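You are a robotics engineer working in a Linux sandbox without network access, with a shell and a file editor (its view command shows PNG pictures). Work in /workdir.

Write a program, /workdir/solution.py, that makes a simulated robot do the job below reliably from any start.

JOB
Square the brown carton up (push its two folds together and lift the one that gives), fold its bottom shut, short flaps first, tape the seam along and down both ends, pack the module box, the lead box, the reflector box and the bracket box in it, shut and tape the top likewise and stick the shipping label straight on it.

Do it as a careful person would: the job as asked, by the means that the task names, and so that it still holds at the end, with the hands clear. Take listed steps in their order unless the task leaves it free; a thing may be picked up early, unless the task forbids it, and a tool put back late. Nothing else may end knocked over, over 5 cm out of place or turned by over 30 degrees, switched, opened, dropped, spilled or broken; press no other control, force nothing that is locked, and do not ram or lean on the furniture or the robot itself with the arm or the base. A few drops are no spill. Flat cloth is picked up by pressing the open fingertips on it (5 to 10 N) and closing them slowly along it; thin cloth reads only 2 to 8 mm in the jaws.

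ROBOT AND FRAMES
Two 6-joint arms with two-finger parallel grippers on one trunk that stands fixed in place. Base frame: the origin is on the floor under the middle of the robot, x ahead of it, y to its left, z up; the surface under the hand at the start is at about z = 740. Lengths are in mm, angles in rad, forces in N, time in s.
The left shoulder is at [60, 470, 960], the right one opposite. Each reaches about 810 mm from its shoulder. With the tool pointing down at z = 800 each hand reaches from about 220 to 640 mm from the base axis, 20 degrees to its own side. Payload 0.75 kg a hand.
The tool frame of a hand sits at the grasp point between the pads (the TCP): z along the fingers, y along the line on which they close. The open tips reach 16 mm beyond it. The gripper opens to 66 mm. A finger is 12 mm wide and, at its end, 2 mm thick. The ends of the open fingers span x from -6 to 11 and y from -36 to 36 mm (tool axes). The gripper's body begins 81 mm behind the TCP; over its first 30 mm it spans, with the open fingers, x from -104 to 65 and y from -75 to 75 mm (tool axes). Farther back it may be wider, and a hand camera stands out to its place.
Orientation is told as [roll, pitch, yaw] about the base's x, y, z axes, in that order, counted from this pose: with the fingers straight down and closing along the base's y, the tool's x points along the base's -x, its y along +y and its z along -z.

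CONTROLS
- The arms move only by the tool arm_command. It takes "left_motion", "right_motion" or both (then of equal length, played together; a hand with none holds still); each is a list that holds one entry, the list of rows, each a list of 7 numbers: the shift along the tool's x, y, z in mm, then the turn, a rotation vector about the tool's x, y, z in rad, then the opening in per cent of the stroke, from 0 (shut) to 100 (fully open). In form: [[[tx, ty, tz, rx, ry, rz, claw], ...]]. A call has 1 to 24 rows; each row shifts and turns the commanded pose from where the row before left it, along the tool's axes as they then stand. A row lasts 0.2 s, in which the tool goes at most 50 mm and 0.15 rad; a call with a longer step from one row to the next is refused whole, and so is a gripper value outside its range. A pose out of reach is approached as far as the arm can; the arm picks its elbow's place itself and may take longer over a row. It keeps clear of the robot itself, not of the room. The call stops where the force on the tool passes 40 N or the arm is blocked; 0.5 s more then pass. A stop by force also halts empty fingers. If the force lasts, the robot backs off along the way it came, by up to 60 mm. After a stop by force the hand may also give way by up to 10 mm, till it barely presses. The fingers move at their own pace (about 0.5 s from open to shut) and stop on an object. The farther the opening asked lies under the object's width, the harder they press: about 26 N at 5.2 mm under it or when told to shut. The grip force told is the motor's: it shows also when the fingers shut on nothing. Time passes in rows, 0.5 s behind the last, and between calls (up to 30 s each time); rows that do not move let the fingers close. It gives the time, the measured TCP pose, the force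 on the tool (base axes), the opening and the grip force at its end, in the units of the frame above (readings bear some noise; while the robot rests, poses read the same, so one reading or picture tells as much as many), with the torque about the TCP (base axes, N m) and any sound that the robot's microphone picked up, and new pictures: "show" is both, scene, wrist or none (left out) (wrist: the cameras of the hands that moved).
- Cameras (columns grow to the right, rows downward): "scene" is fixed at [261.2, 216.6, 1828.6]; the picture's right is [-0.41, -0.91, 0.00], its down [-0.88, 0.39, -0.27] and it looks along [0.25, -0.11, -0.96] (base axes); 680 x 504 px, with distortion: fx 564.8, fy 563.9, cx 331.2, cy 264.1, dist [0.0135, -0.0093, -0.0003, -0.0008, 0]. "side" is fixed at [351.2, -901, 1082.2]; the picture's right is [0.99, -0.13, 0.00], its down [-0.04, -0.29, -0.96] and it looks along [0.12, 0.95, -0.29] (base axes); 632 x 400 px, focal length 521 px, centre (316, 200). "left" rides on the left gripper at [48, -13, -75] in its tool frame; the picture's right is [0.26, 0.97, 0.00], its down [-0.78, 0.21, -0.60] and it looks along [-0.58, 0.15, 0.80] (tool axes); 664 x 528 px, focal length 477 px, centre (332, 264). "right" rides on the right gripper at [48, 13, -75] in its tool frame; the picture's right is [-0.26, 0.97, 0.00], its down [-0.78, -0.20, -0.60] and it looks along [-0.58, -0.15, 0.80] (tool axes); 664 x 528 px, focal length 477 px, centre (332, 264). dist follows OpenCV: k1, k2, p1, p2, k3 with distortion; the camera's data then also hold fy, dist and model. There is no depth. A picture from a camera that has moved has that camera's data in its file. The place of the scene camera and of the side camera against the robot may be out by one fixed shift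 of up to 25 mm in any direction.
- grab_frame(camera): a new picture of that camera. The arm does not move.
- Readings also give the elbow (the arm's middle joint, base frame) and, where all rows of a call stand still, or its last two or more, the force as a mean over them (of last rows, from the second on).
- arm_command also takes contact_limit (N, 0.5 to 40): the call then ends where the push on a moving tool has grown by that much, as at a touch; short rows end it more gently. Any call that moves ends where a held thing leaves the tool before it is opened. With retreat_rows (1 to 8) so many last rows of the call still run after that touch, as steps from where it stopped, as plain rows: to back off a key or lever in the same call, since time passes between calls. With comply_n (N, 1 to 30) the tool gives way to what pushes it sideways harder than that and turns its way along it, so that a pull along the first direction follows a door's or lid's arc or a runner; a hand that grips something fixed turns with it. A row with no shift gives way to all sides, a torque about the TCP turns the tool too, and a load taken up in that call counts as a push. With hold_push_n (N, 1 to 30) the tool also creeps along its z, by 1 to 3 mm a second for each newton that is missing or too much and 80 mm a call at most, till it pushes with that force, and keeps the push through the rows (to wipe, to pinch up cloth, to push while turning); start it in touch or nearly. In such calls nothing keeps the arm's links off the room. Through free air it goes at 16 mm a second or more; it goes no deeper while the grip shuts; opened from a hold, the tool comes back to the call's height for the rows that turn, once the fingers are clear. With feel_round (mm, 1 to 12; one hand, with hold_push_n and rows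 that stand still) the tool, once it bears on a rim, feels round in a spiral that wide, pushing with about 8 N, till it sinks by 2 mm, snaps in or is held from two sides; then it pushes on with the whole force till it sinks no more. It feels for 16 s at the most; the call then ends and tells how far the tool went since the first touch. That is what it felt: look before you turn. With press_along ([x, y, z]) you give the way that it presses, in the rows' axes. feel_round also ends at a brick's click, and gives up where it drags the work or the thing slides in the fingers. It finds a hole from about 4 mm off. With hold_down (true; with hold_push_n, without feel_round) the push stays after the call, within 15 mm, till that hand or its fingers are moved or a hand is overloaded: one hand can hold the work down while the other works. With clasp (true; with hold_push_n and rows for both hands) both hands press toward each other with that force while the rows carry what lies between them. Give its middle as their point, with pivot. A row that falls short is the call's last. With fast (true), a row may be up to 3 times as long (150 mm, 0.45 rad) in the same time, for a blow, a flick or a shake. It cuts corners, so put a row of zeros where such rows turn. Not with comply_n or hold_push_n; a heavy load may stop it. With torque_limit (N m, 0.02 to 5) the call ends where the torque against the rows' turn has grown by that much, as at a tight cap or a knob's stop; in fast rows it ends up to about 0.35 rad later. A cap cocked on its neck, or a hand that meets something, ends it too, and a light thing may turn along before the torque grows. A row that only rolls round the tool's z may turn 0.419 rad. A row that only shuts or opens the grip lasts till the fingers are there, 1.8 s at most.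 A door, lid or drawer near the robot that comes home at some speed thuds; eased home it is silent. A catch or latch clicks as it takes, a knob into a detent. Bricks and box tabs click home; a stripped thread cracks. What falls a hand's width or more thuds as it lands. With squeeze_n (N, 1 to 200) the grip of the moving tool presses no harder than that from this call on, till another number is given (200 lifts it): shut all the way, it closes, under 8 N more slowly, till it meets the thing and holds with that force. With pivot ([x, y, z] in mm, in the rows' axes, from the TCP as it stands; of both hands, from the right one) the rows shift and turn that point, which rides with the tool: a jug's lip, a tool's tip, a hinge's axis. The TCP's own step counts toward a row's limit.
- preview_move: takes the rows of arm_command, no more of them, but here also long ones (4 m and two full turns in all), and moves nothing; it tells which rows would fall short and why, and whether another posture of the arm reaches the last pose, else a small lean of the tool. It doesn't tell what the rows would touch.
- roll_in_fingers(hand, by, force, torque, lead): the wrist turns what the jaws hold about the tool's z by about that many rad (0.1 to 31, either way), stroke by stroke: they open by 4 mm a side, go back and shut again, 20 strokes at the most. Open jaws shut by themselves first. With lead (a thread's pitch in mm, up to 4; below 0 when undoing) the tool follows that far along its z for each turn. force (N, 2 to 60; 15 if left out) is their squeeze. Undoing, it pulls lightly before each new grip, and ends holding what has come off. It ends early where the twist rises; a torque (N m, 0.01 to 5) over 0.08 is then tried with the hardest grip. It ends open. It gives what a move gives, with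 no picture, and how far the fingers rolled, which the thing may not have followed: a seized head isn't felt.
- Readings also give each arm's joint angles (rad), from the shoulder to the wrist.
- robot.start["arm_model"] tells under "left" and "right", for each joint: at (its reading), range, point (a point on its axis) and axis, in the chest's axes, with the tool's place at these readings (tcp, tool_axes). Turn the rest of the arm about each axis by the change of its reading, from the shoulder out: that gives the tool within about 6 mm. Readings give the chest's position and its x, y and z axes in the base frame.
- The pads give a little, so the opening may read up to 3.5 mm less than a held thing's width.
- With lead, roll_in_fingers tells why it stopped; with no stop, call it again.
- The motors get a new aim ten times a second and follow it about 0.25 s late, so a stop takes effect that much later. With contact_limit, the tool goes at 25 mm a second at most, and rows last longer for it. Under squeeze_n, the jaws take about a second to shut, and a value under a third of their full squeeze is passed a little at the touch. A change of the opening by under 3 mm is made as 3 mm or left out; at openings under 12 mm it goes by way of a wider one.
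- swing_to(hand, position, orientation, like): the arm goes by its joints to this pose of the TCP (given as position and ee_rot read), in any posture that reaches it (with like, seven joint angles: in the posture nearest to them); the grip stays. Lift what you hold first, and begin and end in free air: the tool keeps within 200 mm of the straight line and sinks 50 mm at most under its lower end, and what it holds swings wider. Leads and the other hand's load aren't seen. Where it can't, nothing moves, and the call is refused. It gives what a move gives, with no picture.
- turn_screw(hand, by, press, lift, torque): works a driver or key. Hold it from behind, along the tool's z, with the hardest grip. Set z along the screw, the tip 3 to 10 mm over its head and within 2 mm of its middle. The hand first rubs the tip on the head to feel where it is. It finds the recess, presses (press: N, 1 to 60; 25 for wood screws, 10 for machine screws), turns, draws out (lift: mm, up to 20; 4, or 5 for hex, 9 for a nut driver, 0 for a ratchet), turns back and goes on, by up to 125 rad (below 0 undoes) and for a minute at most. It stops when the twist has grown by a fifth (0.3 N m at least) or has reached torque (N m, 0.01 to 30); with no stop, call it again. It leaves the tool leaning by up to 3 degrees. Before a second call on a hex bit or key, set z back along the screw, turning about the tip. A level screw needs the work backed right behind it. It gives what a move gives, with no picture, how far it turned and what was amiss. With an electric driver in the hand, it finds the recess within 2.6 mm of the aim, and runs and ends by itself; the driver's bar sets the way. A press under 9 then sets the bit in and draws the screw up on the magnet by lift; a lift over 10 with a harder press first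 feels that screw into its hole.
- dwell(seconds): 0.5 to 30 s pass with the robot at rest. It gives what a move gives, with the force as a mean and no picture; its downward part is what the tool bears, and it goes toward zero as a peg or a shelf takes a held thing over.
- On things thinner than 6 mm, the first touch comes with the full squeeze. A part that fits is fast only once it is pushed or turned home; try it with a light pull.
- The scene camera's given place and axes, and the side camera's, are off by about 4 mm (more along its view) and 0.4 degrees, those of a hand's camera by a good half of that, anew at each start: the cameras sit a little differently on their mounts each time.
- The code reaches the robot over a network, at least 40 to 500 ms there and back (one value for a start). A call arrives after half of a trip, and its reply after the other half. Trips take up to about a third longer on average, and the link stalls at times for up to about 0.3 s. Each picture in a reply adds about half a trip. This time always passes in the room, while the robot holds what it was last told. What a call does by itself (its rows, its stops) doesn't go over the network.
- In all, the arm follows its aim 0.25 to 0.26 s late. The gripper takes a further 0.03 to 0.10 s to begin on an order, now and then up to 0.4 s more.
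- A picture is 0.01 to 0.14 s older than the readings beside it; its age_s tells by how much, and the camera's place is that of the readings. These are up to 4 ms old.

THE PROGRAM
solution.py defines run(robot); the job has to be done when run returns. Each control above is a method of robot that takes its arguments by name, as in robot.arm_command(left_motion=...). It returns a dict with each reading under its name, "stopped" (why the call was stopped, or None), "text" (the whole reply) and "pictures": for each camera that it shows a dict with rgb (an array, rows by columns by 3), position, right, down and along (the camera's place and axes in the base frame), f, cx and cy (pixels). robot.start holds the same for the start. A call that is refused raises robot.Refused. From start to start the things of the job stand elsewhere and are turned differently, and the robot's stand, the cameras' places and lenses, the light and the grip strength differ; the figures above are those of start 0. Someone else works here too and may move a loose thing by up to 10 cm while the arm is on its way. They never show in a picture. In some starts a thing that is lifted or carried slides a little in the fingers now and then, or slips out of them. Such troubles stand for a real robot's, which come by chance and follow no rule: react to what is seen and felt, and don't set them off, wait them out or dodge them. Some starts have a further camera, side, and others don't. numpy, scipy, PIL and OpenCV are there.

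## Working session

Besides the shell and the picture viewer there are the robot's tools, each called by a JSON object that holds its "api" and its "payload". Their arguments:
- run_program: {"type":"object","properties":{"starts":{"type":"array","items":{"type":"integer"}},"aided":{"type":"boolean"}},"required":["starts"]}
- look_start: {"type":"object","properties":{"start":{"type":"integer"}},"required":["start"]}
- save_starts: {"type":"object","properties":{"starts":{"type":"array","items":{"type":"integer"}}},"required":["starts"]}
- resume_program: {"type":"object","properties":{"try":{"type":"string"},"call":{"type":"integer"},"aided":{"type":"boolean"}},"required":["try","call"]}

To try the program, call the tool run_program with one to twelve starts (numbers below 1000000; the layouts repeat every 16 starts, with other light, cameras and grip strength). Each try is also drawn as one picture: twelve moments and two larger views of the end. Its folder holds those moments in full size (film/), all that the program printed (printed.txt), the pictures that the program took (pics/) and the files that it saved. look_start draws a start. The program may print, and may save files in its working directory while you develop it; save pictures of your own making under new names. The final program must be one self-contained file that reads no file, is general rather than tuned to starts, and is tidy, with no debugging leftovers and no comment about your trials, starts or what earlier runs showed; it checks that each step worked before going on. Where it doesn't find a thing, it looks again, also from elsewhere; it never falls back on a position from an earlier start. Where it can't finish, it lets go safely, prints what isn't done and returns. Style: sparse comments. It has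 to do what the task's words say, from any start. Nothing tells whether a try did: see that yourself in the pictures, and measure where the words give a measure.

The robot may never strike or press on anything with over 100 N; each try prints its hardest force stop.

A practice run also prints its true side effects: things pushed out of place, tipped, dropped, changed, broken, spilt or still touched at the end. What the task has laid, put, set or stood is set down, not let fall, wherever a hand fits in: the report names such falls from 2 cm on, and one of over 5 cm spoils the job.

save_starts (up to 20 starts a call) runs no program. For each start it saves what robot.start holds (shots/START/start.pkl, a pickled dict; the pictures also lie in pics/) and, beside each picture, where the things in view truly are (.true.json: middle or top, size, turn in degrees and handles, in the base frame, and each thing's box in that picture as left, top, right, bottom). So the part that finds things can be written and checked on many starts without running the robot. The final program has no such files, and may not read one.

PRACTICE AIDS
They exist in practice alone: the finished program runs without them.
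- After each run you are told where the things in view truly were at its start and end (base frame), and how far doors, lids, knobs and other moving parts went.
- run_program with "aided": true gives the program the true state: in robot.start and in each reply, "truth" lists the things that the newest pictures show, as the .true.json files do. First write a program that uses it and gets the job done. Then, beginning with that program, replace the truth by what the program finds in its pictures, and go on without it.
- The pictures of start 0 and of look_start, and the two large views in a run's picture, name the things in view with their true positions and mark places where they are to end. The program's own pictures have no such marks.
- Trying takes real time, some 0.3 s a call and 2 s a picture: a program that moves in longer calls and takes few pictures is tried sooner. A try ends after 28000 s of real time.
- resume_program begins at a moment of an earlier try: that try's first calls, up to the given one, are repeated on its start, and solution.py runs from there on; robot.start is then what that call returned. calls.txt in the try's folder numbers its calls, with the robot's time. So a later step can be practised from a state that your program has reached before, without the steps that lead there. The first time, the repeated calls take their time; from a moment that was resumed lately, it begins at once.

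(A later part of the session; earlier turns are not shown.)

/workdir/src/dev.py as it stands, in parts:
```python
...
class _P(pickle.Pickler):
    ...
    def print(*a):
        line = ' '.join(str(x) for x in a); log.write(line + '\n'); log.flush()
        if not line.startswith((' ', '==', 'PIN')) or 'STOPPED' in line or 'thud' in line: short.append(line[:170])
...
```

{"api": "run_program", "payload": {"starts": [165,117,149,112,153,144,148,150,143,151], "aided": true}}

```text
start 165: the program ran to its end; ended at 93 s after 72 calls; force stops 0; side effects: none; picture: runs/130_start165/film.png
truly, at the start (base frame, mm): brown carton middle [397.0, 156.0, 742.0], turned -86.0 degrees; module box middle [350.0, 440.0, 758.0], turned -79.0 degrees; brown carton inside top [352.0, 153.0, 818.0], turned -86.0 degrees; lead box middle [591.0, 152.0, 755.0], turned 21.0 degrees; reflector box middle [460.0, 347.0, 751.0], turned 139.0 degrees; bracket box middle [334.0, -355.0, 756.0], turned 131.0 degrees; shipping label middle [569.0, 412.0, 815.0], turned -98.0 degrees; brown carton back bottom flap middle [318.0, 1.0, 751.0], turned to 0.0 degrees (shut 90.0, open 0.0); brown carton back wall middle [407.0, 7.0, 751.0], turned to 178.0 degrees (shut 90.0, open 0.0); brown carton front bottom flap middle [308.0, 151.0, 742.0], turned to 0.0 degrees (shut 90.0, open 0.0); brown carton left bottom flap middle [310.0, 186.0, 748.0], turned to 0.0 degrees (shut 90.0, open 0.0); brown carton back top flap middle [495.0, 13.0, 751.0], turned to 0.0 degrees (shut 90.0, open 0.0); brown carton left wall middle [395.0, 191.0, 748.0], turned to 2.0 degrees (shut 90.0, open 0.0); brown carton front top flap middle [485.0, 162.0, 742.0], turned to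 0.0 degrees (shut 90.0, open 0.0); brown carton left top flap middle [479.0, 197.0, 748.0], turned to 0.0 degrees (shut 90.0, open 0.0); red tape gun middle [492.0, -162.0, 769.0], turned 10.0 degrees
truly, at the end (base frame, mm): brown carton middle [397.0, 156.0, 742.0], turned -86.0 degrees; module box middle [350.0, 440.0, 758.0], turned -79.0 degrees; brown carton inside top [352.0, 153.0, 818.0], turned -86.0 degrees; lead box middle [592.0, 152.0, 755.0], turned 20.0 degrees; reflector box middle [460.0, 347.0, 751.0], turned 139.0 degrees; bracket box middle [334.0, -355.0, 756.0], turned 131.0 degrees; shipping label middle [569.0, 412.0, 815.0], turned -98.0 degrees; brown carton front top flap middle [485.0, 162.0, 742.0], turned to 0.0 degrees (shut 90.0, open 0.0); brown carton left top flap middle [479.0, 197.0, 748.0], turned to 0.0 degrees (shut 90.0, open 0.0); brown carton back top flap middle [495.0, 13.0, 751.0], turned to 0.0 degrees (shut 90.0, open 0.0); brown carton left wall middle [395.0, 191.0, 748.0], turned to 2.0 degrees (shut 90.0, open 0.0); brown carton back wall middle [407.0, 7.0, 751.0], turned to 178.0 degrees (shut 90.0, open 0.0); leaflet middle [797.0, -23.0, 873.0], turned -93.0 degrees; brown carton front bottom flap middle [308.0, 151.0, 742.0], turned to 0.0 degrees (shut 90.0, open 0.0); brown carton left bottom flap middle [310.0, 186.0, 748.0], turned to 0.0 degrees (shut 90.0, open 0.0); label feeder middle [594.0, 408.0, 777.0], turned -98.0 degrees
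truly, parts that move: brown carton back bottom flap turns from 90 (shut) to 0 (open) degrees: 0 at the start, 0 to 0 on the way, 0 at the end; brown carton back wall turns from 90 (shut) to 0 (open) degrees: 178 at the start, 178 to 178 on the way, 178 at the end; brown carton front bottom flap turns from 90 (shut) to 0 (open) degrees: 0 at the start, 0 to 0 on the way, 0 at the end; brown carton left bottom flap turns from 90 (shut) to 0 (open) degrees: 0 at the start, 0 to 0 on the way, 0 at the end; brown carton back top flap turns from 90 (shut) to 0 (open) degrees: 0 at the start, 0 to 0 on the way, 0 at the end; brown carton left wall turns from 90 (shut) to 0 (open) degrees: 2 at the start, 2 to 2 on the way, 2 at the end; brown carton front top flap turns from 90 (shut) to 0 (open) degrees: 0 at the start, 0 to 0 on the way, 0 at the end; brown carton left top flap turns from 90 (shut) to 0 (open) degrees: 0 at the start, 0 to 0 on the way, 0 at the end
   #69 arm_command: stopped in row 6 (left hand): the force on the tool changed by as much as was asked; the commanded pose now lies on the row's line, as far along as th
open flat: stopped in row 6 (left hand): the force on the tool changed by as much as was asked; the commanded pose now lies on the row's line, as far along as the tool go
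GAVE UP Failed("stopped in row 6 (left hand): the force on the tool changed by as much as was asked; the commanded pose now lies on the row's line, as far along as the to
end [72] | true [402.  81. 747.] az -86 axis [100   7   0] th 2

start 117: the program ran to its end; ended at 205 s after 166 calls; force stops 0; side effects: none; picture: runs/130_start117/film.png
truly, at the start (base frame, mm): brown carton middle [397.0, 156.0, 742.0], turned -86.0 degrees; module box middle [350.0, 440.0, 758.0], turned -79.0 degrees; brown carton inside top [352.0, 154.0, 818.0], turned -86.0 degrees; lead box middle [591.0, 153.0, 755.0], turned 21.0 degrees; reflector box middle [460.0, 347.0, 751.0], turned 139.0 degrees; bracket box middle [334.0, -355.0, 756.0], turned 131.0 degrees; shipping label middle [568.0, 412.0, 815.0], turned -98.0 degrees; brown carton back bottom flap middle [318.0, 1.0, 751.0], turned to 0.0 degrees (shut 90.0, open 0.0); brown carton back wall middle [407.0, 7.0, 751.0], turned to 178.0 degrees (shut 90.0, open 0.0); brown carton front bottom flap middle [308.0, 151.0, 742.0], turned to 0.0 degrees (shut 90.0, open 0.0); brown carton left bottom flap middle [310.0, 186.0, 748.0], turned to 0.0 degrees (shut 90.0, open 0.0); brown carton back top flap middle [495.0, 13.0, 751.0], turned to 0.0 degrees (shut 90.0, open 0.0); label feeder middle [594.0, 409.0, 777.0], turned -98.0 degrees; brown carton left wall middle [394.0, 192.0, 748.0], turned to 2.0 degrees (shut 90.0, open 0.0); brown carton front top flap middle [485.0, 162.0, 742.0], turned to 0.0 degrees (shut 90.0, open 0.0); red tape gun middle [492.0, -162.0, 769.0], turned 10.0 degrees
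truly, at the end (base frame, mm): brown carton middle [465.0, 173.0, 742.0], turned -90.0 degrees; module box middle [350.0, 440.0, 758.0], turned -79.0 degrees; brown carton inside top [420.0, 173.0, 819.0], turned -90.0 degrees; lead box middle [453.0, 605.0, 755.0], turned 66.0 degrees; reflector box middle [460.0, 347.0, 751.0], turned 139.0 degrees; bracket box middle [334.0, -355.0, 756.0], turned 131.0 degrees; shipping label middle [568.0, 412.0, 815.0], turned -98.0 degrees
truly, parts that move: brown carton back bottom flap turns from 90 (shut) to 0 (open) degrees: 0 at the start, -1.9 to 0 on the way, -1.3 at the end; brown carton back wall turns from 90 (shut) to 0 (open) degrees: 178 at the start, 70.1 to 178 on the way, 132.6 at the end; brown carton front bottom flap turns from 90 (shut) to 0 (open) degrees: 0 at the start, -1.2 to 0.1 on the way, -0.1 at the end; brown carton left bottom flap turns from 90 (shut) to 0 (open) degrees: 0 at the start, 0 to 0.6 on the way, 0.6 at the end; brown carton back top flap turns from 90 (shut) to 0 (open) degrees: 0 at the start, 0 to 0 on the way, 0 at the end; brown carton left wall turns from 90 (shut) to 0 (open) degrees: 2 at the start, 2 to 109.9 on the way, 47.4 at the end; brown carton front top flap turns from 90 (shut) to 0 (open) degrees: 0 at the start, 0 to 0.1 on the way, 0.1 at the end; brown carton left top flap turns from 90 (shut) to 0 (open) degrees: 0 at the start, 0 to 0 on the way, 0 at the end

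start 149: the program ran to its end; ended at 212 s after 171 calls; force stops 0; side effects: none; picture: runs/130_start149/film.png
truly, at the start (base frame, mm): brown carton middle [397.0, 156.0, 742.0], turned -86.0 degrees; module box middle [350.0, 440.0, 758.0], turned -79.0 degrees; brown carton inside top [352.0, 154.0, 818.0], turned -86.0 degrees; lead box middle [591.0, 153.0, 755.0], turned 21.0 degrees; reflector box middle [460.0, 347.0, 751.0], turned 139.0 degrees; bracket box middle [334.0, -355.0, 756.0], turned 131.0 degrees; shipping label middle [568.0, 412.0, 815.0], turned -98.0 degrees; brown carton back bottom flap middle [318.0, 1.0, 751.0], turned to 0.0 degrees (shut 90.0, open 0.0); brown carton back wall middle [407.0, 7.0, 751.0], turned to 178.0 degrees (shut 90.0, open 0.0); brown carton front bottom flap middle [308.0, 151.0, 742.0], turned to 0.0 degrees (shut 90.0, open 0.0); brown carton left bottom flap middle [310.0, 186.0, 748.0], turned to 0.0 degrees (shut 90.0, open 0.0); brown carton back top flap middle [495.0, 13.0, 751.0], turned to 0.0 degrees (shut 90.0, open 0.0); brown carton left wall middle [394.0, 192.0, 748.0], turned to 2.0 degrees (shut 90.0, open 0.0); red tape gun middle [492.0, -162.0, 769.0], turned 10.0 degrees; brown carton front top flap middle [485.0, 162.0, 742.0], turned to 0.0 degrees (shut 90.0, open 0.0); brown carton left top flap middle [479.0, 197.0, 748.0], turned to 0.0 degrees (shut 90.0, open 0.0)
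truly, at the end (base frame, mm): brown carton middle [473.0, 172.0, 742.0], turned -96.0 degrees; module box middle [350.0, 440.0, 758.0], turned -79.0 degrees; brown carton inside top [428.0, 177.0, 819.0], turned -96.0 degrees; lead box middle [452.0, 601.0, 755.0], turned 66.0 degrees; reflector box middle [460.0, 347.0, 751.0], turned 139.0 degrees; bracket box middle [334.0, -355.0, 756.0], turned 131.0 degrees; shipping label middle [568.0, 412.0, 815.0], turned -98.0 degrees
truly, parts that move: brown carton back bottom flap turns from 90 (shut) to 0 (open) degrees: 0 at the start, -1.6 to 0 on the way, -1.3 at the end; brown carton back wall turns from 90 (shut) to 0 (open) degrees: 178 at the start, 71.8 to 178 on the way, 133.9 at the end; brown carton front bottom flap turns from 90 (shut) to 0 (open) degrees: 0 at the start, -1.1 to 0.1 on the way, -0.1 at the end; brown carton left bottom flap turns from 90 (shut) to 0 (open) degrees: 0 at the start, 0 to 0.5 on the way, 0.5 at the end; brown carton back top flap turns from 90 (shut) to 0 (open) degrees: 0 at the start, 0 to 0 on the way, 0 at the end; brown carton left wall turns from 90 (shut) to 0 (open) degrees: 2 at the start, 2 to 108.2 on the way, 46.1 at the end; brown carton front top flap turns from 90 (shut) to 0 (open) degrees: 0 at the start, 0 to 0.4 on the way, 0.4 at the end; brown carton left top flap turns from 90 (shut) to 0 (open) degrees: 0 at the start, 0 to 0 on the way, 0 at the end

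start 112: the program ran to its end; ended at 249 s after 160 calls; force stops 0; side effects: none; picture: runs/130_start112/film.png
truly, at the start (base frame, mm): brown carton middle [414.0, 85.0, 742.0], turned -65.0 degrees; module box middle [348.0, 312.0, 758.0], turned -66.0 degrees; brown carton inside top [374.0, 66.0, 818.0], turned -65.0 degrees; lead box middle [496.0, 306.0, 755.0], turned 88.0 degrees; reflector box middle [594.0, 490.0, 751.0], turned -179.0 degrees; bracket box middle [415.0, -430.0, 756.0], turned 11.0 degrees; shipping label middle [661.0, 228.0, 815.0], turned -91.0 degrees; brown carton back bottom flap middle [398.0, -89.0, 751.0], turned to 0.0 degrees (shut 90.0, open 0.0); brown carton right bottom flap middle [416.0, -119.0, 744.0], turned to -0.0 degrees (shut 90.0, open 0.0); brown carton back wall middle [478.0, -51.0, 751.0], turned to 178.0 degrees (shut 90.0, open 0.0); brown carton front bottom flap middle [334.0, 47.0, 742.0], turned to 0.0 degrees (shut 90.0, open 0.0); brown carton left bottom flap middle [322.0, 80.0, 748.0], turned to 0.0 degrees (shut 90.0, open 0.0); red tape gun middle [470.0, -245.0, 769.0], turned 14.0 degrees; brown carton left wall middle [399.0, 116.0, 748.0], turned to 2.0 degrees (shut 90.0, open 0.0); brown carton back top flap middle [558.0, -13.0, 751.0], turned to 0.0 degrees (shut 90.0, open 0.0); brown carton front top flap middle [494.0, 123.0, 742.0], turned to 0.0 degrees (shut 90.0, open 0.0)
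truly, at the end (base frame, mm): brown carton middle [477.0, 85.0, 742.0], turned -90.0 degrees; module box middle [348.0, 312.0, 758.0], turned -66.0 degrees; brown carton inside top [432.0, 85.0, 819.0], turned -90.0 degrees; lead box middle [496.0, 306.0, 755.0], turned 88.0 degrees; reflector box middle [594.0, 490.0, 751.0], turned -179.0 degrees; bracket box middle [415.0, -430.0, 756.0], turned 11.0 degrees; shipping label middle [661.0, 228.0, 815.0], turned -91.0 degrees
truly, parts that move: brown carton back bottom flap turns from 90 (shut) to 0 (open) degrees: 0 at the start, -0.7 to 0 on the way, -0.7 at the end; brown carton right bottom flap turns from 90 (shut) to 0 (open) degrees: -0 at the start, -0 to 5.5 on the way, 1.4 at the end; brown carton back wall turns from 90 (shut) to 0 (open) degrees: 178 at the start, 70 to 178 on the way, 130.1 at the end; brown carton front bottom flap turns from 90 (shut) to 0 (open) degrees: 0 at the start, -0.6 to 0.1 on the way, -0.1 at the end; brown carton left bottom flap turns from 90 (shut) to 0 (open) degrees: 0 at the start, 0 to 0.4 on the way, 0.4 at the end; brown carton left wall turns from 90 (shut) to 0 (open) degrees: 2 at the start, 2 to 110 on the way, 49.9 at the end; brown carton back top flap turns from 90 (shut) to 0 (open) degrees: 0 at the start, 0 to 0 on the way, 0 at the end; brown carton front top flap turns from 90 (shut) to 0 (open) degrees: 0 at the start, 0 to 0.2 on the way, 0.2 at the end

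start 153: the program ran to its end; ended at 193 s after 147 calls; force stops 0; side effects: none; picture: runs/130_start153/film.png
truly, at the start (base frame, mm): brown carton middle [430.0, 44.0, 742.0], turned -101.0 degrees; module box middle [310.0, 286.0, 758.0], turned 111.0 degrees; brown carton inside top [386.0, 52.0, 818.0], turned -101.0 degrees; lead box middle [417.0, 284.0, 755.0], turned -106.0 degrees; reflector box middle [403.0, 440.0, 751.0], turned -19.0 degrees; bracket box middle [435.0, -485.0, 756.0], turned 88.0 degrees; shipping label middle [600.0, 293.0, 815.0], turned -91.0 degrees; brown carton back bottom flap middle [315.0, -87.0, 751.0], turned to 0.0 degrees (shut 90.0, open 0.0); brown carton back wall middle [402.0, -104.0, 751.0], turned to 178.0 degrees (shut 90.0, open 0.0); brown carton right bottom flap middle [312.0, -123.0, 744.0], turned to -0.0 degrees (shut 90.0, open 0.0); brown carton right wall middle [396.0, -138.0, 744.0], turned to 2.0 degrees (shut 90.0, open 0.0); brown carton front bottom flap middle [342.0, 60.0, 742.0], turned to 0.0 degrees (shut 90.0, open 0.0); brown carton back top flap middle [489.0, -120.0, 751.0], turned to 0.0 degrees (shut 90.0, open 0.0); brown carton left bottom flap middle [352.0, 94.0, 748.0], turned to 0.0 degrees (shut 90.0, open 0.0); brown carton left wall middle [436.0, 78.0, 748.0], turned to 2.0 degrees (shut 90.0, open 0.0); brown carton front top flap middle [517.0, 27.0, 742.0], turned to 0.0 degrees (shut 90.0, open 0.0)
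truly, at the end (base frame, mm): brown carton middle [475.0, 74.0, 742.0], turned -90.0 degrees; module box middle [310.0, 286.0, 758.0], turned 111.0 degrees; brown carton inside top [431.0, 75.0, 819.0], turned -90.0 degrees; lead box middle [417.0, 284.0, 755.0], turned -106.0 degrees; reflector box middle [403.0, 440.0, 751.0], turned -19.0 degrees; bracket box middle [435.0, -485.0, 756.0], turned 88.0 degrees; shipping label middle [600.0, 293.0, 815.0], turned -91.0 degrees
truly, parts that move: brown carton back bottom flap turns from 90 (shut) to 0 (open) degrees: 0 at the start, -1.5 to 0 on the way, -1.3 at the end; brown carton back wall turns from 90 (shut) to 0 (open) degrees: 178 at the start, 70.1 to 178 on the way, 131.6 at the end; brown carton right bottom flap turns from 90 (shut) to 0 (open) degrees: -0 at the start, -0 to 5.7 on the way, 1.4 at the end; brown carton right wall turns from 90 (shut) to 0 (open) degrees: 2 at the start, 2 to 109.9 on the way, 48.4 at the end; brown carton front bottom flap turns from 90 (shut) to 0 (open) degrees: 0 at the start, -0.8 to 0.1 on the way, -0.1 at the end; brown carton back top flap turns from 90 (shut) to 0 (open) degrees: 0 at the start, 0 to 0 on the way, 0 at the end; brown carton left bottom flap turns from 90 (shut) to 0 (open) degrees: 0 at the start, 0 to 0.6 on the way, 0.6 at the end; brown carton left wall turns from 90 (shut) to 0 (open) degrees: 2 at the start, 2 to 109.9 on the way, 48.4 at the end

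start 144: the program ran to its end; ended at 105 s after 68 calls; force stops 0; side effects: none; picture: runs/130_start144/film.png
truly, at the start (base frame, mm): brown carton middle [414.0, 85.0, 742.0], turned -65.0 degrees; module box middle [348.0, 312.0, 758.0], turned -66.0 degrees; brown carton inside top [374.0, 66.0, 818.0], turned -65.0 degrees; lead box middle [496.0, 306.0, 755.0], turned 88.0 degrees; reflector box middle [594.0, 490.0, 751.0], turned -179.0 degrees; bracket box middle [415.0, -430.0, 756.0], turned 11.0 degrees; shipping label middle [661.0, 228.0, 815.0], turned -91.0 degrees; brown carton back bottom flap middle [398.0, -89.0, 751.0], turned to 0.0 degrees (shut 90.0, open 0.0); brown carton right bottom flap middle [416.0, -119.0, 744.0], turned to -0.0 degrees (shut 90.0, open 0.0); brown carton back wall middle [478.0, -51.0, 751.0], turned to 178.0 degrees (shut 90.0, open 0.0); brown carton front bottom flap middle [334.0, 47.0, 742.0], turned to 0.0 degrees (shut 90.0, open 0.0); brown carton left bottom flap middle [322.0, 80.0, 748.0], turned to 0.0 degrees (shut 90.0, open 0.0); red tape gun middle [470.0, -245.0, 769.0], turned 14.0 degrees; brown carton left wall middle [399.0, 116.0, 748.0], turned to 2.0 degrees (shut 90.0, open 0.0); brown carton back top flap middle [558.0, -13.0, 751.0], turned to 0.0 degrees (shut 90.0, open 0.0); brown carton right top flap middle [570.0, -46.0, 744.0], turned to -0.0 degrees (shut 90.0, open 0.0)
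truly, at the end (base frame, mm): brown carton middle [414.0, 85.0, 742.0], turned -65.0 degrees; module box middle [382.0, 362.0, 758.0], turned -66.0 degrees; brown carton inside top [374.0, 66.0, 818.0], turned -65.0 degrees; lead box middle [496.0, 306.0, 755.0], turned 88.0 degrees; reflector box middle [594.0, 490.0, 751.0], turned -179.0 degrees; bracket box middle [415.0, -430.0, 756.0], turned 11.0 degrees; shipping label middle [661.0, 228.0, 815.0], turned -91.0 degrees; brown carton left top flap middle [476.0, 153.0, 748.0], turned to 0.0 degrees (shut 90.0, open 0.0); brown carton left wall middle [399.0, 116.0, 748.0], turned to 2.0 degrees (shut 90.0, open 0.0); brown carton left bottom flap middle [322.0, 80.0, 748.0], turned to 0.0 degrees (shut 90.0, open 0.0); brown carton front top flap middle [494.0, 123.0, 742.0], turned to 0.0 degrees (shut 90.0, open 0.0); brown carton front bottom flap middle [334.0, 47.0, 742.0], turned to 0.0 degrees (shut 90.0, open 0.0); label feeder middle [687.0, 227.0, 777.0], turned -91.0 degrees; brown carton back top flap middle [558.0, -13.0, 751.0], turned to 0.0 degrees (shut 90.0, open 0.0); brown carton back wall middle [478.0, -51.0, 751.0], turned to 178.0 degrees (shut 90.0, open 0.0); brown carton back bottom flap middle [398.0, -89.0, 751.0], turned to 0.0 degrees (shut 90.0, open 0.0)
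truly, parts that move: brown carton back bottom flap turns from 90 (shut) to 0 (open) degrees: 0 at the start, 0 to 0 on the way, 0 at the end; brown carton right bottom flap turns from 90 (shut) to 0 (open) degrees: -0 at the start, -0 to -0 on the way, -0 at the end; brown carton back wall turns from 90 (shut) to 0 (open) degrees: 178 at the start, 178 to 178 on the way, 178 at the end; brown carton front bottom flap turns from 90 (shut) to 0 (open) degrees: 0 at the start, 0 to 0 on the way, 0 at the end; brown carton left bottom flap turns from 90 (shut) to 0 (open) degrees: 0 at the start, 0 to 0 on the way, 0 at the end; brown carton left wall turns from 90 (shut) to 0 (open) degrees: 2 at the start, 2 to 2 on the way, 2 at the end; brown carton back top flap turns from 90 (shut) to 0 (open) degrees: 0 at the start, 0 to 0 on the way, 0 at the end; brown carton right top flap turns from 90 (shut) to 0 (open) degrees: -0 at the start, -0 to -0 on the way, -0 at the end
open flat: the module box was moved
GAVE UP Failed('the module box was moved') ['open_flat:1885', 'slide_flat:1782', 'with_room:1641', '<lambda>:1607', 'carry:1601', 'take_box:1521', 'doubt:1390', 'check:23
end [68] | true [446.  17. 747.] az -65 axis [90 43  0] th 2

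start 148: the program ran to its end; ended at 72 s after 57 calls; force stops 0; side effects: none; picture: runs/130_start148/film.png
truly, at the start (base frame, mm): brown carton middle [475.0, 105.0, 742.0], turned -90.0 degrees; module box middle [410.0, 472.0, 758.0], turned 82.0 degrees; brown carton inside top [430.0, 105.0, 818.0], turned -90.0 degrees; lead box middle [669.0, 140.0, 755.0], turned 77.0 degrees; reflector box middle [529.0, 462.0, 751.0], turned 18.0 degrees; bracket box middle [380.0, -439.0, 756.0], turned 107.0 degrees; shipping label middle [605.0, 320.0, 815.0], turned -90.0 degrees; brown carton back bottom flap middle [386.0, -45.0, 751.0], turned to 0.0 degrees (shut 90.0, open 0.0); brown carton back wall middle [475.0, -45.0, 751.0], turned to 178.0 degrees (shut 90.0, open 0.0); brown carton front bottom flap middle [386.0, 105.0, 742.0], turned to 0.0 degrees (shut 90.0, open 0.0); brown carton back top flap middle [564.0, -45.0, 751.0], turned to 0.0 degrees (shut 90.0, open 0.0); brown carton left bottom flap middle [390.0, 140.0, 748.0], turned to 0.0 degrees (shut 90.0, open 0.0); red tape gun middle [504.0, -260.0, 769.0], turned 0.0 degrees; brown carton left wall middle [475.0, 140.0, 748.0], turned to 2.0 degrees (shut 90.0, open 0.0); brown carton front top flap middle [564.0, 105.0, 742.0], turned to 0.0 degrees (shut 90.0, open 0.0); brown carton left top flap middle [560.0, 140.0, 748.0], turned to 0.0 degrees (shut 90.0, open 0.0)
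truly, at the end (base frame, mm): brown carton middle [475.0, 105.0, 742.0], turned -90.0 degrees; module box middle [410.0, 472.0, 758.0], turned 82.0 degrees; brown carton inside top [430.0, 105.0, 818.0], turned -90.0 degrees; lead box middle [669.0, 140.0, 755.0], turned 77.0 degrees; reflector box middle [529.0, 462.0, 751.0], turned 18.0 degrees; bracket box middle [380.0, -439.0, 756.0], turned 107.0 degrees; shipping label middle [605.0, 320.0, 815.0], turned -90.0 degrees
truly, parts that move: brown carton back bottom flap turns from 90 (shut) to 0 (open) degrees: 0 at the start, 0 to 0 on the way, 0 at the end; brown carton back wall turns from 90 (shut) to 0 (open) degrees: 178 at the start, 178 to 178 on the way, 178 at the end; brown carton front bottom flap turns from 90 (shut) to 0 (open) degrees: 0 at the start, 0 to 0 on the way, 0 at the end; brown carton back top flap turns from 90 (shut) to 0 (open) degrees: 0 at the start, 0 to 0 on the way, 0 at the end; brown carton left bottom flap turns from 90 (shut) to 0 (open) degrees: 0 at the start, 0 to 0 on the way, 0 at the end; brown carton left wall turns from 90 (shut) to 0 (open) degrees: 2 at the start, 2 to 2 on the way, 2 at the end; brown carton front top flap turns from 90 (shut) to 0 (open) degrees: 0 at the start, 0 to 0 on the way, 0 at the end; brown carton left top flap turns from 90 (shut) to 0 (open) degrees: 0 at the start, 0 to 0 on the way, 0 at the end
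calibrate: the cameras disagree
GAVE UP Failed('the cameras disagree') ['calibrate:1050', 'check:23']
end [57] | true [([475.0, 105.0, 742.0], -90.0, 0)]

start 150: the program ran to its end; ended at 209 s after 148 calls; force stops 0; side effects: none; picture: runs/130_start150/film.png
truly, at the start (base frame, mm): module box middle [263.0, 326.0, 758.0], turned -70.0 degrees; brown carton inside top [267.0, 38.0, 818.0], turned -87.0 degrees; lead box middle [422.0, 255.0, 755.0], turned 1.0 degrees; reflector box middle [387.0, 405.0, 751.0], turned -109.0 degrees; bracket box middle [359.0, -483.0, 756.0], turned 117.0 degrees; shipping label middle [520.0, 286.0, 815.0], turned -82.0 degrees; brown carton back wall middle [320.0, -110.0, 751.0], turned to 178.0 degrees (shut 90.0, open 0.0); brown carton back top flap middle [409.0, -105.0, 751.0], turned to 0.0 degrees (shut 90.0, open 0.0); brown carton front top flap middle [401.0, 45.0, 742.0], turned to 0.0 degrees (shut 90.0, open 0.0); label feeder middle [546.0, 290.0, 777.0], turned -82.0 degrees; brown carton left wall middle [310.0, 75.0, 748.0], turned to 2.0 degrees (shut 90.0, open 0.0); brown carton left top flap middle [395.0, 80.0, 748.0], turned to 0.0 degrees (shut 90.0, open 0.0); brown carton right wall middle [322.0, -145.0, 744.0], turned to 2.0 degrees (shut 90.0, open 0.0); brown carton right top flap middle [407.0, -140.0, 744.0], turned to -0.0 degrees (shut 90.0, open 0.0); brown carton back bottom flap middle [232.0, -115.0, 751.0], turned to 0.0 degrees (shut 90.0, open 0.0); brown carton front bottom flap middle [223.0, 35.0, 742.0], turned to 0.0 degrees (shut 90.0, open 0.0)
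truly, at the end (base frame, mm): brown carton middle [473.0, 57.0, 742.0], turned -90.0 degrees; module box middle [263.0, 326.0, 758.0], turned -70.0 degrees; brown carton inside top [428.0, 57.0, 819.0], turned -90.0 degrees; lead box middle [422.0, 255.0, 755.0], turned 1.0 degrees; reflector box middle [387.0, 405.0, 751.0], turned -109.0 degrees; bracket box middle [359.0, -483.0, 756.0], turned 117.0 degrees; shipping label middle [520.0, 286.0, 815.0], turned -82.0 degrees; sensor housing middle [375.0, 900.0, 751.0], turned -80.0 degrees
truly, parts that move: brown carton back wall turns from 90 (shut) to 0 (open) degrees: 178 at the start, 70.6 to 178 on the way, 131.2 at the end; brown carton back top flap turns from 90 (shut) to 0 (open) degrees: 0 at the start, 0 to 0 on the way, 0 at the end; brown carton front top flap turns from 90 (shut) to 0 (open) degrees: 0 at the start, 0 to 0 on the way, 0 at the end; brown carton left wall turns from 90 (shut) to 0 (open) degrees: 2 at the start, 2 to 109.4 on the way, 48.8 at the end; brown carton left top flap turns from 90 (shut) to 0 (open) degrees: 0 at the start, 0 to 0 on the way, 0 at the end; brown carton right wall turns from 90 (shut) to 0 (open) degrees: 2 at the start, 2 to 109.4 on the way, 48.8 at the end; brown carton right top flap turns from 90 (shut) to 0 (open) degrees: -0 at the start, -0 to -0 on the way, -0 at the end; brown carton back bottom flap turns from 90 (shut) to 0 (open) degrees: 0 at the start, -1 to 0 on the way, -1 at the end

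start 143: the program ran to its end; ended at 184 s after 151 calls; force stops 0; side effects: none; picture: runs/130_start143/film.png
truly, at the start (base frame, mm): brown carton middle [449.0, 54.0, 742.0], turned -92.0 degrees; module box middle [278.0, 418.0, 758.0], turned -91.0 degrees; brown carton inside top [404.0, 56.0, 818.0], turned -92.0 degrees; lead box middle [460.0, 279.0, 755.0], turned -127.0 degrees; reflector box middle [390.0, 435.0, 751.0], turned -119.0 degrees; bracket box middle [369.0, -460.0, 756.0], turned -141.0 degrees; shipping label middle [600.0, 267.0, 815.0], turned -97.0 degrees; brown carton back bottom flap middle [354.0, -92.0, 751.0], turned to 0.0 degrees (shut 90.0, open 0.0); brown carton back wall middle [443.0, -96.0, 751.0], turned to 178.0 degrees (shut 90.0, open 0.0); brown carton front bottom flap middle [360.0, 57.0, 742.0], turned to 0.0 degrees (shut 90.0, open 0.0); label feeder middle [626.0, 264.0, 777.0], turned -97.0 degrees; brown carton left bottom flap middle [365.0, 92.0, 748.0], turned to 0.0 degrees (shut 90.0, open 0.0); brown carton left wall middle [450.0, 89.0, 748.0], turned to 2.0 degrees (shut 90.0, open 0.0); brown carton back top flap middle [531.0, -99.0, 751.0], turned to 0.0 degrees (shut 90.0, open 0.0); brown carton front top flap middle [537.0, 50.0, 742.0], turned to 0.0 degrees (shut 90.0, open 0.0); brown carton left top flap middle [535.0, 86.0, 748.0], turned to 0.0 degrees (shut 90.0, open 0.0)
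truly, at the end (base frame, mm): brown carton middle [478.0, 83.0, 742.0], turned -97.0 degrees; module box middle [278.0, 418.0, 758.0], turned -91.0 degrees; brown carton inside top [433.0, 88.0, 819.0], turned -97.0 degrees; lead box middle [460.0, 279.0, 755.0], turned -127.0 degrees; reflector box middle [390.0, 435.0, 751.0], turned -119.0 degrees; bracket box middle [369.0, -460.0, 756.0], turned -141.0 degrees; shipping label middle [600.0, 267.0, 815.0], turned -97.0 degrees
truly, parts that move: brown carton back bottom flap turns from 90 (shut) to 0 (open) degrees: 0 at the start, -0.7 to 0 on the way, -0.7 at the end; brown carton back wall turns from 90 (shut) to 0 (open) degrees: 178 at the start, 71.1 to 178 on the way, 132.8 at the end; brown carton front bottom flap turns from 90 (shut) to 0 (open) degrees: 0 at the start, -0.6 to 0.1 on the way, -0.1 at the end; brown carton left bottom flap turns from 90 (shut) to 0 (open) degrees: 0 at the start, 0 to 0.2 on the way, 0.2 at the end; brown carton left wall turns from 90 (shut) to 0 (open) degrees: 2 at the start, 2 to 108.9 on the way, 47.2 at the end; brown carton back top flap turns from 90 (shut) to 0 (open) degrees: 0 at the start, 0 to 0 on the way, 0 at the end; brown carton front top flap turns from 90 (shut) to 0 (open) degrees: 0 at the start, 0 to 0.2 on the way, 0.2 at the end; brown carton left top flap turns from 90 (shut) to 0 (open) degrees: 0 at the start, 0 to 0 on the way, 0 at the end

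start 151: the program ran to its end; ended at 251 s after 150 calls; force stops 0; side effects: none; picture: runs/130_start151/film.png
truly, at the start (base frame, mm): brown carton middle [390.0, 10.0, 742.0], turned -75.0 degrees; module box middle [347.0, 305.0, 758.0], turned -90.0 degrees; brown carton inside top [347.0, -2.0, 818.0], turned -75.0 degrees; lead box middle [455.0, 212.0, 755.0], turned -175.0 degrees; reflector box middle [412.0, 448.0, 751.0], turned 27.0 degrees; bracket box middle [306.0, -480.0, 756.0], turned -87.0 degrees; shipping label middle [574.0, 325.0, 815.0], turned -119.0 degrees; label feeder middle [596.0, 312.0, 777.0], turned -119.0 degrees; brown carton left top flap middle [462.0, 66.0, 748.0], turned to 0.0 degrees (shut 90.0, open 0.0); brown carton left wall middle [380.0, 44.0, 748.0], turned to 2.0 degrees (shut 90.0, open 0.0); brown carton left bottom flap middle [298.0, 21.0, 748.0], turned to 0.0 degrees (shut 90.0, open 0.0); brown carton front bottom flap middle [304.0, -14.0, 742.0], turned to 0.0 degrees (shut 90.0, open 0.0); brown carton back bottom flap middle [344.0, -158.0, 751.0], turned to 0.0 degrees (shut 90.0, open 0.0); brown carton front top flap middle [475.0, 33.0, 742.0], turned to 0.0 degrees (shut 90.0, open 0.0); brown carton back wall middle [429.0, -135.0, 751.0], turned to 178.0 degrees (shut 90.0, open 0.0); brown carton back top flap middle [515.0, -111.0, 751.0], turned to 0.0 degrees (shut 90.0, open 0.0)
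truly, at the end (base frame, mm): brown carton middle [480.0, 41.0, 742.0], turned -100.0 degrees; module box middle [347.0, 305.0, 758.0], turned -90.0 degrees; brown carton inside top [436.0, 49.0, 819.0], turned -100.0 degrees; lead box middle [455.0, 212.0, 755.0], turned -175.0 degrees; reflector box middle [412.0, 448.0, 751.0], turned 27.0 degrees; bracket box middle [306.0, -480.0, 756.0], turned -87.0 degrees; shipping label middle [574.0, 325.0, 815.0], turned -119.0 degrees
truly, parts that move: brown carton left top flap turns from 90 (shut) to 0 (open) degrees: 0 at the start, 0 to 0 on the way, 0 at the end; brown carton left wall turns from 90 (shut) to 0 (open) degrees: 2 at the start, 2 to 108.5 on the way, 50.4 at the end; brown carton left bottom flap turns from 90 (shut) to 0 (open) degrees: 0 at the start, 0 to 0.4 on the way, 0.4 at the end; brown carton front bottom flap turns from 90 (shut) to 0 (open) degrees: 0 at the start, -1.5 to 0 on the way, -0.1 at the end; brown carton back bottom flap turns from 90 (shut) to 0 (open) degrees: 0 at the start, -1.6 to 0 on the way, -1.3 at the end; brown carton front top flap turns from 90 (shut) to 0 (open) degrees: 0 at the start, 0 to 0.4 on the way, 0.4 at the end; brown carton back wall turns from 90 (shut) to 0 (open) degrees: 178 at the start, 71.5 to 178 on the way, 129.6 at the end; brown carton back top flap turns from 90 (shut) to 0 (open) degrees: 0 at the start, 0 to 0 on the way, 0 at the end
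```

```bash
cd /workdir && for d in runs/130_*; do echo $d; grep PIN $d/log.txt | cut -c5-; done; sed -n '/^def calibrate/,$p' src/d_calib.py
```

```text
runs/130_start112
0 pinned -123.5 [-123.2  -17.4    2.9] mid [array([5.6, 3.3, 2. ])]
24 tip [-122.6  -17.2    2.9] F [ 2.8 -3.9 16.2] R [ 1.6 -2.3 -3.3] [ 0.5 -2.6 -7.2] th 23 mid [6.6 3.4 2. ] yaw 0.4
38 tip [-122.6  -17.1    2.9] F [ 2.4 -3.4 16.4] R [ 1.6 -2.5 -3. ] [ 0.4 -2.6 -5.2] th 37 mid [6.6 3.4 2. ] yaw 0.4
53 tip [-122.7  -17.     2.9] F [ 1.5 -4.1 17.8] R [ 1.5 -2.9 -2.5] [ 0.9 -2.  -5.9] th 51 mid [6.6 3.4 2. ] yaw 0.4
68 tip [-122.7  -16.9    2.9] F [ 0.9 -3.3 16.7] R [ 0.7 -2.3 -1.4] [-7.1 -7.7  0.2] th 67 mid [6.6 3.4 2. ] yaw 0.3
83 tip [-122.7  -16.8    2.9] F [ 1.1 -2.1 17.6] R [ 0.8 -1.7 -1.4] [-6.8 -8.1 -0.5] th 82 mid [6.6 3.4 2. ] yaw 0.3
98 tip [-122.7  -16.8    2.9] F [ 1.7 -2.6 17.8] R [ 0.2 -0.9 -0.7] [-7.4 -8.   0.4] th 98 mid [6.6 3.4 2. ] yaw 0.4
110 tip [-122.9  -16.8    2.7] F [ 1.1 -3.1 17.8] R [ 0.  -1.1 -0.8] [-6.7 -9.6  1.1] th 110 mid [6.6 3.4 2. ] yaw 0.3
64 tip [-123.   -16.7    2.7] F [ 1.1 -2.6 17.1] R [-0.4 -0.  -2.2] [ 6.7  5.6 -3.1] th 64 mid [6.6 4.4 2. ] yaw 0.3
runs/130_start117
0 pinned -123.5 [-123.8  -14.9    2.5] mid [array([2. , 1.4, 2. ])]
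24 tip [-123.2  -14.9    2.6] F [-0.4 -1.6 18.2] R [ 3.  -6.3 -3.7] [ 0.5 -6.8 -1.1] th 22 mid [3.  1.4 2. ] yaw 0.0
38 tip [-123.2  -14.8    2.7] F [-0.1  1.6 18.7] R [ 0.5 -1.7 -2.9] [ 0.9  1.  -4. ] th 37 mid [3.  1.4 2. ] yaw 0.0
53 tip [-123.2  -14.8    2.7] F [-2.4  0.9 19.4] R [ 1.  -2.8 -3.2] [-4.3 -8.1 -0.4] th 51 mid [3.  1.4 2. ] yaw 0.2
68 tip [-123.2  -14.8    2.7] F [-1.5 -0.3 19.5] R [ 1.7 -1.6 -3.4] [-5.8 -8.  -1. ] th 66 mid [3.  1.4 2. ] yaw 0.1
83 tip [-123.2  -14.7    2.7] F [-2.   0.3 18.6] R [ 1.7 -3.1 -4. ] [ -4.1 -10.   -1.7] th 81 mid [3.  1.4 2. ] yaw 0.1
98 tip [-123.1  -14.7    2.6] F [-2.3  0.7 18.4] R [ 0.1 -1.9 -0.9] [-4.9 -9.7  0.1] th 98 mid [3.  1.4 2. ] yaw 0.0
110 tip [-123.   -14.7    2.6] F [-1.2  0.1 19.6] R [ 0.2 -1.4 -1.9] [ -5.  -12.2   0.1] th 110 mid [3.  1.4 2. ] yaw 0.0
64 tip [-123.   -14.7    2.6] F [-1.2  0.9 19. ] R [-1.4 -1.2 -3.1] [ 4.3  7.3 -2.1] th 65 mid [3.  1.4 2. ] yaw 0.0
runs/130_start143
0 pinned -123.5 [-124.2  -15.8    2.6] mid [array([ 7.4, -2.6,  2. ])]
24 tip [-123.7  -16.3    2.4] F [ 0.2 -2.7 16.4] R [ 0.4 -2.1 -2.7] [-0.5 -2.  -6.3] th 23 mid [ 8.4 -2.5  2. ] yaw -0.3
38 tip [-123.7  -16.2    2.4] F [ 0.3 -0.7 17. ] R [ 0.7 -0.5 -1.7] [-0.7 -3.3 -6.2] th 38 mid [ 8.4 -2.5  2. ] yaw -0.3
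53 tip [-123.7  -16.2    2.4] F [ 0.6 -3.  16.7] R [ 0.5 -2.1 -3.8] [-1.1 -4.7 -3.2] th 51 mid [ 8.4 -2.5  2. ] yaw -0.3
68 tip [-123.7  -16.1    2.4] F [ 1.3 -1.3 16.5] R [-0.5 -1.6 -2.3] [-6.8 -9.3  0.2] th 67 mid [ 8.4 -2.5  2. ] yaw -0.3
83 tip [-123.7  -16.1    2.4] F [ 0.6 -1.1 17.2] R [-0.4 -1.4 -2.1] [-3.8 -5.9  0.6] th 83 mid [ 8.4 -2.5  2. ] yaw -0.2
98 tip [-123.7  -16.     2.4] F [-0.6 -1.5 17.8] R [ 0.3 -1.3 -2.1] [-6.2 -9.2 -0.5] th 98 mid [ 8.4 -2.5  2. ] yaw -0.2
110 tip [-123.7  -16.     2.4] F [ 0.8 -1.2 17.6] R [ 0.3 -2.4 -2.1] [ -6.7 -11.4   1. ] th 109 mid [ 8.4 -2.5  2. ] yaw -0.3
64 tip [-123.7  -16.     2.4] F [ 0.6 -1.1 17.4] R [0.3 0.6 1. ] [ 6.2  6.  -1.8] th 65 mid [ 8.4 -2.5  2. ] yaw -0.3
runs/130_start144
runs/130_start148
runs/130_start149
0 pinned -123.5 [-123.2  -16.2    2.6] mid [array([2.8, 1.8, 2. ])]
24 tip [-122.9  -16.4    2.6] F [ 2.2 -2.8 16. ] R [ 1.5 -3.  -3.6] [ 0.8 -2.7 -3.9] th 22 mid [3.8 1.9 2. ] yaw 0.2
38 tip [-123.1  -16.3    2.6] F [ 2.1 -3.9 16.7] R [ 1.5 -3.  -3.7] [ 0.1 -1.9 -4.5] th 36 mid [3.8 1.9 2. ] yaw 0.1
53 tip [-123.1  -16.2    2.6] F [ 2.6 -2.6 16.5] R [ 1.5 -2.6 -2.9] [-4.9 -8.3  0.8] th 50 mid [3.8 1.9 2. ] yaw 0.2
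68 tip [-123.2  -16.1    2.6] F [ 2.3 -3.2 16.3] R [ 1.1 -3.8 -3. ] [-3.6 -8.1 -1.3] th 64 mid [3.8 1.9 2. ] yaw 0.2
83 tip [-123.1  -16.     2.7] F [ 2.7 -2.7 17. ] R [ 1.3 -2.8 -2.4] [-4.8 -8.9 -0.8] th 80 mid [3.8 1.9 2. ] yaw 0.3
98 tip [-123.3  -15.9    2.7] F [ 1.6 -3.3 16.7] R [ 0.8 -2.8 -1.6] [ -5.7 -11.2   0.1] th 96 mid [3.8 1.9 2. ] yaw 0.2
110 tip [-123.3  -15.9    2.7] F [ 1.9 -3.1 16.7] R [ 1.  -2.7 -1.7] [ -5.4 -11.9  -0.3] th 108 mid [3.8 1.9 2. ] yaw 0.3
64 tip [-123.3  -15.8    2.7] F [ 2.4 -2.2 17.5] R [ 0.1 -2.3 -2.5] [ 4.9  6.7 -2.4] th 63 mid [3.8 1.9 2. ] yaw 0.2
runs/130_start150
0 pinned -123.5 [-123.   -16.5    2.6] mid [array([3.5, 0.2, 2. ])]
24 tip [-122.4  -16.8    2.4] F [ 1.7 -2.9 16.6] R [ 0.2 -2.7 -2.4] [-1.5 -4.5 -6.6] th 22 mid [4.5 0.2 2. ] yaw 0.1
38 tip [-122.3  -16.8    2.5] F [ 2.3 -2.8 16.6] R [ 0.3 -1.3 -2.4] [-2.3 -2.1 -5.8] th 37 mid [4.5 0.2 2. ] yaw 0.1
53 tip [-122.4  -16.6    2.5] F [ 0.9 -2.8 18.1] R [ 0.5 -2.9 -3.3] [ 1.2 -3.2 -7. ] th 50 mid [4.5 0.2 2. ] yaw 0.0
68 tip [-122.4  -16.6    2.5] F [ 1.6 -2.9 17. ] R [ 0.3 -2.2 -1.6] [-5.7 -7.8  1.3] th 66 mid [4.5 1.2 2. ] yaw 0.1
83 tip [-122.4  -16.5    2.5] F [ 1.5 -2.3 17.5] R [ 0.5  0.1 -1.1] [-6.9 -8.5  2.1] th 82 mid [4.5 1.2 2. ] yaw 0.1
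98 tip [-122.4  -16.4    2.5] F [-0.1 -2.4 18.1] R [ 0.7 -1.8 -1.3] [-5.2 -8.9  0.7] th 97 mid [4.5 1.2 2. ] yaw 0.2
110 tip [-122.4  -16.4    2.5] F [ 2.2 -2.4 17.4] R [ 0.7 -0.8 -1.1] [-6.7 -8.9  1.1] th 109 mid [4.5 1.2 2. ] yaw 0.2
64 tip [-122.5  -16.4    2.5] F [ 0.2 -1.2 16.5] R [-2.7 -0.8 -2. ] [ 5.1  4.8 -4.2] th 64 mid [4.5 1.2 2. ] yaw 0.1
runs/130_start151
0 pinned -123.5 [-122.5  -15.6    3.2] mid [array([0.3, 3.1, 2. ])]
24 tip [-122.3  -16.     2.8] F [ 0.9 -1.3 16.8] R [-0.4 -2.1 -3.9] [-0.6 -3.9 -7.1] th 22 mid [0.3 3.1 2. ] yaw 0.2
38 tip [-122.4  -16.     2.8] F [ 2.2 -1.  18.5] R [-1.8 -3.4 -2.3] [ 0.5 -0.1 -4.6] th 36 mid [0.3 3.1 2. ] yaw 0.1
53 tip [-122.4  -15.9    2.8] F [ 0.8 -1.2 18.6] R [-0.5 -2.2 -0.6] [-0.7 -2.2 -4.3] th 50 mid [0.3 3.1 2. ] yaw 0.3
68 tip [-122.4  -15.9    2.8] F [ 1.5 -1.4 17.6] R [-0.4 -1.5 -1.6] [-5.4 -6.5  0.8] th 65 mid [0.3 3.1 2. ] yaw 0.1
83 tip [-122.4  -15.8    2.8] F [ 1.  -1.8 17.7] R [-1.3 -3.2 -0.9] [-5.4 -8.2 -0.5] th 80 mid [0.3 3.1 2. ] yaw 0.3
98 tip [-122.4  -15.8    2.8] F [ 1.7 -2.5 18.6] R [ 0.1 -1.2 -0.2] [-6.5 -8.5  0.6] th 96 mid [0.3 3.1 2. ] yaw 0.0
110 tip [-122.4  -15.8    2.8] F [ 1.2 -1.7 18.8] R [-0.2 -1.4 -0.3] [-5.6 -9.4  0.1] th 108 mid [0.3 3.1 2. ] yaw 0.1
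64 tip [-122.4  -15.8    2.8] F [ 1.4 -1.  17.9] R [ 1.  -1.5 -1.3] [ 5.7  6.5 -2.1] th 64 mid [0.3 3.1 2. ] yaw 0.3
runs/130_start153
0 pinned -123.5 [-123.2  -16.2    2.9] mid [array([ 5.2, -2.2,  2. ])]
24 tip [-122.9  -15.1    2.7] F [ 1.   0.1 17. ] R [-0.4 -2.3 -2.2] [-0.4 -1.5 -7.4] th 22 mid [ 6.2 -2.2  2. ] yaw -0.4
38 tip [-122.8  -15.1    2.7] F [ 0.9 -1.5 17.3] R [-0.8 -2.8 -2.4] [ 0.4 -2.1 -7.5] th 36 mid [ 6.2 -2.2  2. ] yaw -0.4
53 tip [-122.9  -15.     2.7] F [ 1.1 -1.1 17.6] R [-0.4 -2.9 -1.8] [ 0.2 -2.1 -6.7] th 51 mid [ 6.2 -2.2  2. ] yaw -0.4
68 tip [-122.8  -15.     2.6] F [ 0.8 -0.9 17.3] R [-1.  -2.4 -1.5] [-6.5 -6.6  0.6] th 66 mid [ 6.2 -2.2  2. ] yaw -0.3
83 tip [-122.8  -15.     2.6] F [ 1.  -1.3 16.5] R [-0.9 -1.3 -2.2] [-6.1 -8.   1.7] th 82 mid [ 6.2 -2.2  2. ] yaw -0.4
98 tip [-122.8  -14.9    2.6] F [ 0.1 -1.7 17.8] R [ 0.3 -1.7 -1.7] [-4.6 -8.4  2.3] th 97 mid [ 6.2 -2.2  2. ] yaw -0.4
110 tip [-122.8  -14.9    2.6] F [ 0.7 -0.9 17.7] R [ 0.3 -1.4 -2.1] [-6.  -8.5  1.1] th 110 mid [ 6.2 -2.2  2. ] yaw -0.5
64 tip [-122.9  -14.9    2.6] F [ 0.6 -0.7 17.5] R [-2.6  0.5 -1.4] [ 5.9  5.5 -2.8] th 64 mid [ 6.2 -2.2  2. ] yaw -0.3
runs/130_start165
def calibrate(job):
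    """Calibrates arms, cameras and their colours on the flat carton."""
    rig = job.rig
    rig.scene_error = np.zeros(6)
    view, frame, match = scene_of_flat(rig)
    shots = [(view, match)]
    for arm in rig.arms:
        views = []
        for q in survey_postures(arm, frame, 8, job.rng):
            if rig.swing(arm, q):
                rig.wait(0.5)
                views.append(rig.look(arm))
        shots += match_views(views, frame)
        check(sum(view.arm is arm for view, _ in shots) >= 5, f"the {arm.name} camera saw too little of the carton")
        check(apart(scene_of_flat(rig)[1], frame)[0] < 7, "the carton was moved")
    frame, spreads = adjust(rig, shots[0][0].T, shots, frame)
    check(np.median(spreads) < 1.5 and max(spreads) < 4, "the cameras disagree")
    for name, arm in (("scene", None), ("left", rig.left), ("right", rig.right)):
        rig.white[name] = CARD / np.median([card_colour(*shot) for shot in shots if shot[0].arm is arm], axis=0)
    job.carton = Carton(frame, angle=2.0, lying=True)
```

```bash
cd /workdir && cat > solution.py <<'E'
def run(robot):
    s = robot.start
    for k in ('time', 'left_position', 'left_contact_force', 'right_position', 'right_contact_force'):
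        print(k, s.get(k))
    r = robot.dwell(seconds=0.5)
    print([(k, r[k]) for k in ('left_position', 'left_contact_force', 'right_position', 'right_contact_force')])
    for c in ('left', 'side', 'scene'):
        try:
            r = robot.grab_frame(camera=c)
        except robot.Refused:
            continue
    print([(t['name'], t['centre'], t.get('yaw'), t.get('now')) for t in r.get('truth', []) if t['name'] in ('brown carton', 'brown carton left wall', 'brown carton front bottom flap')])
E
```

```text
(no output)
```

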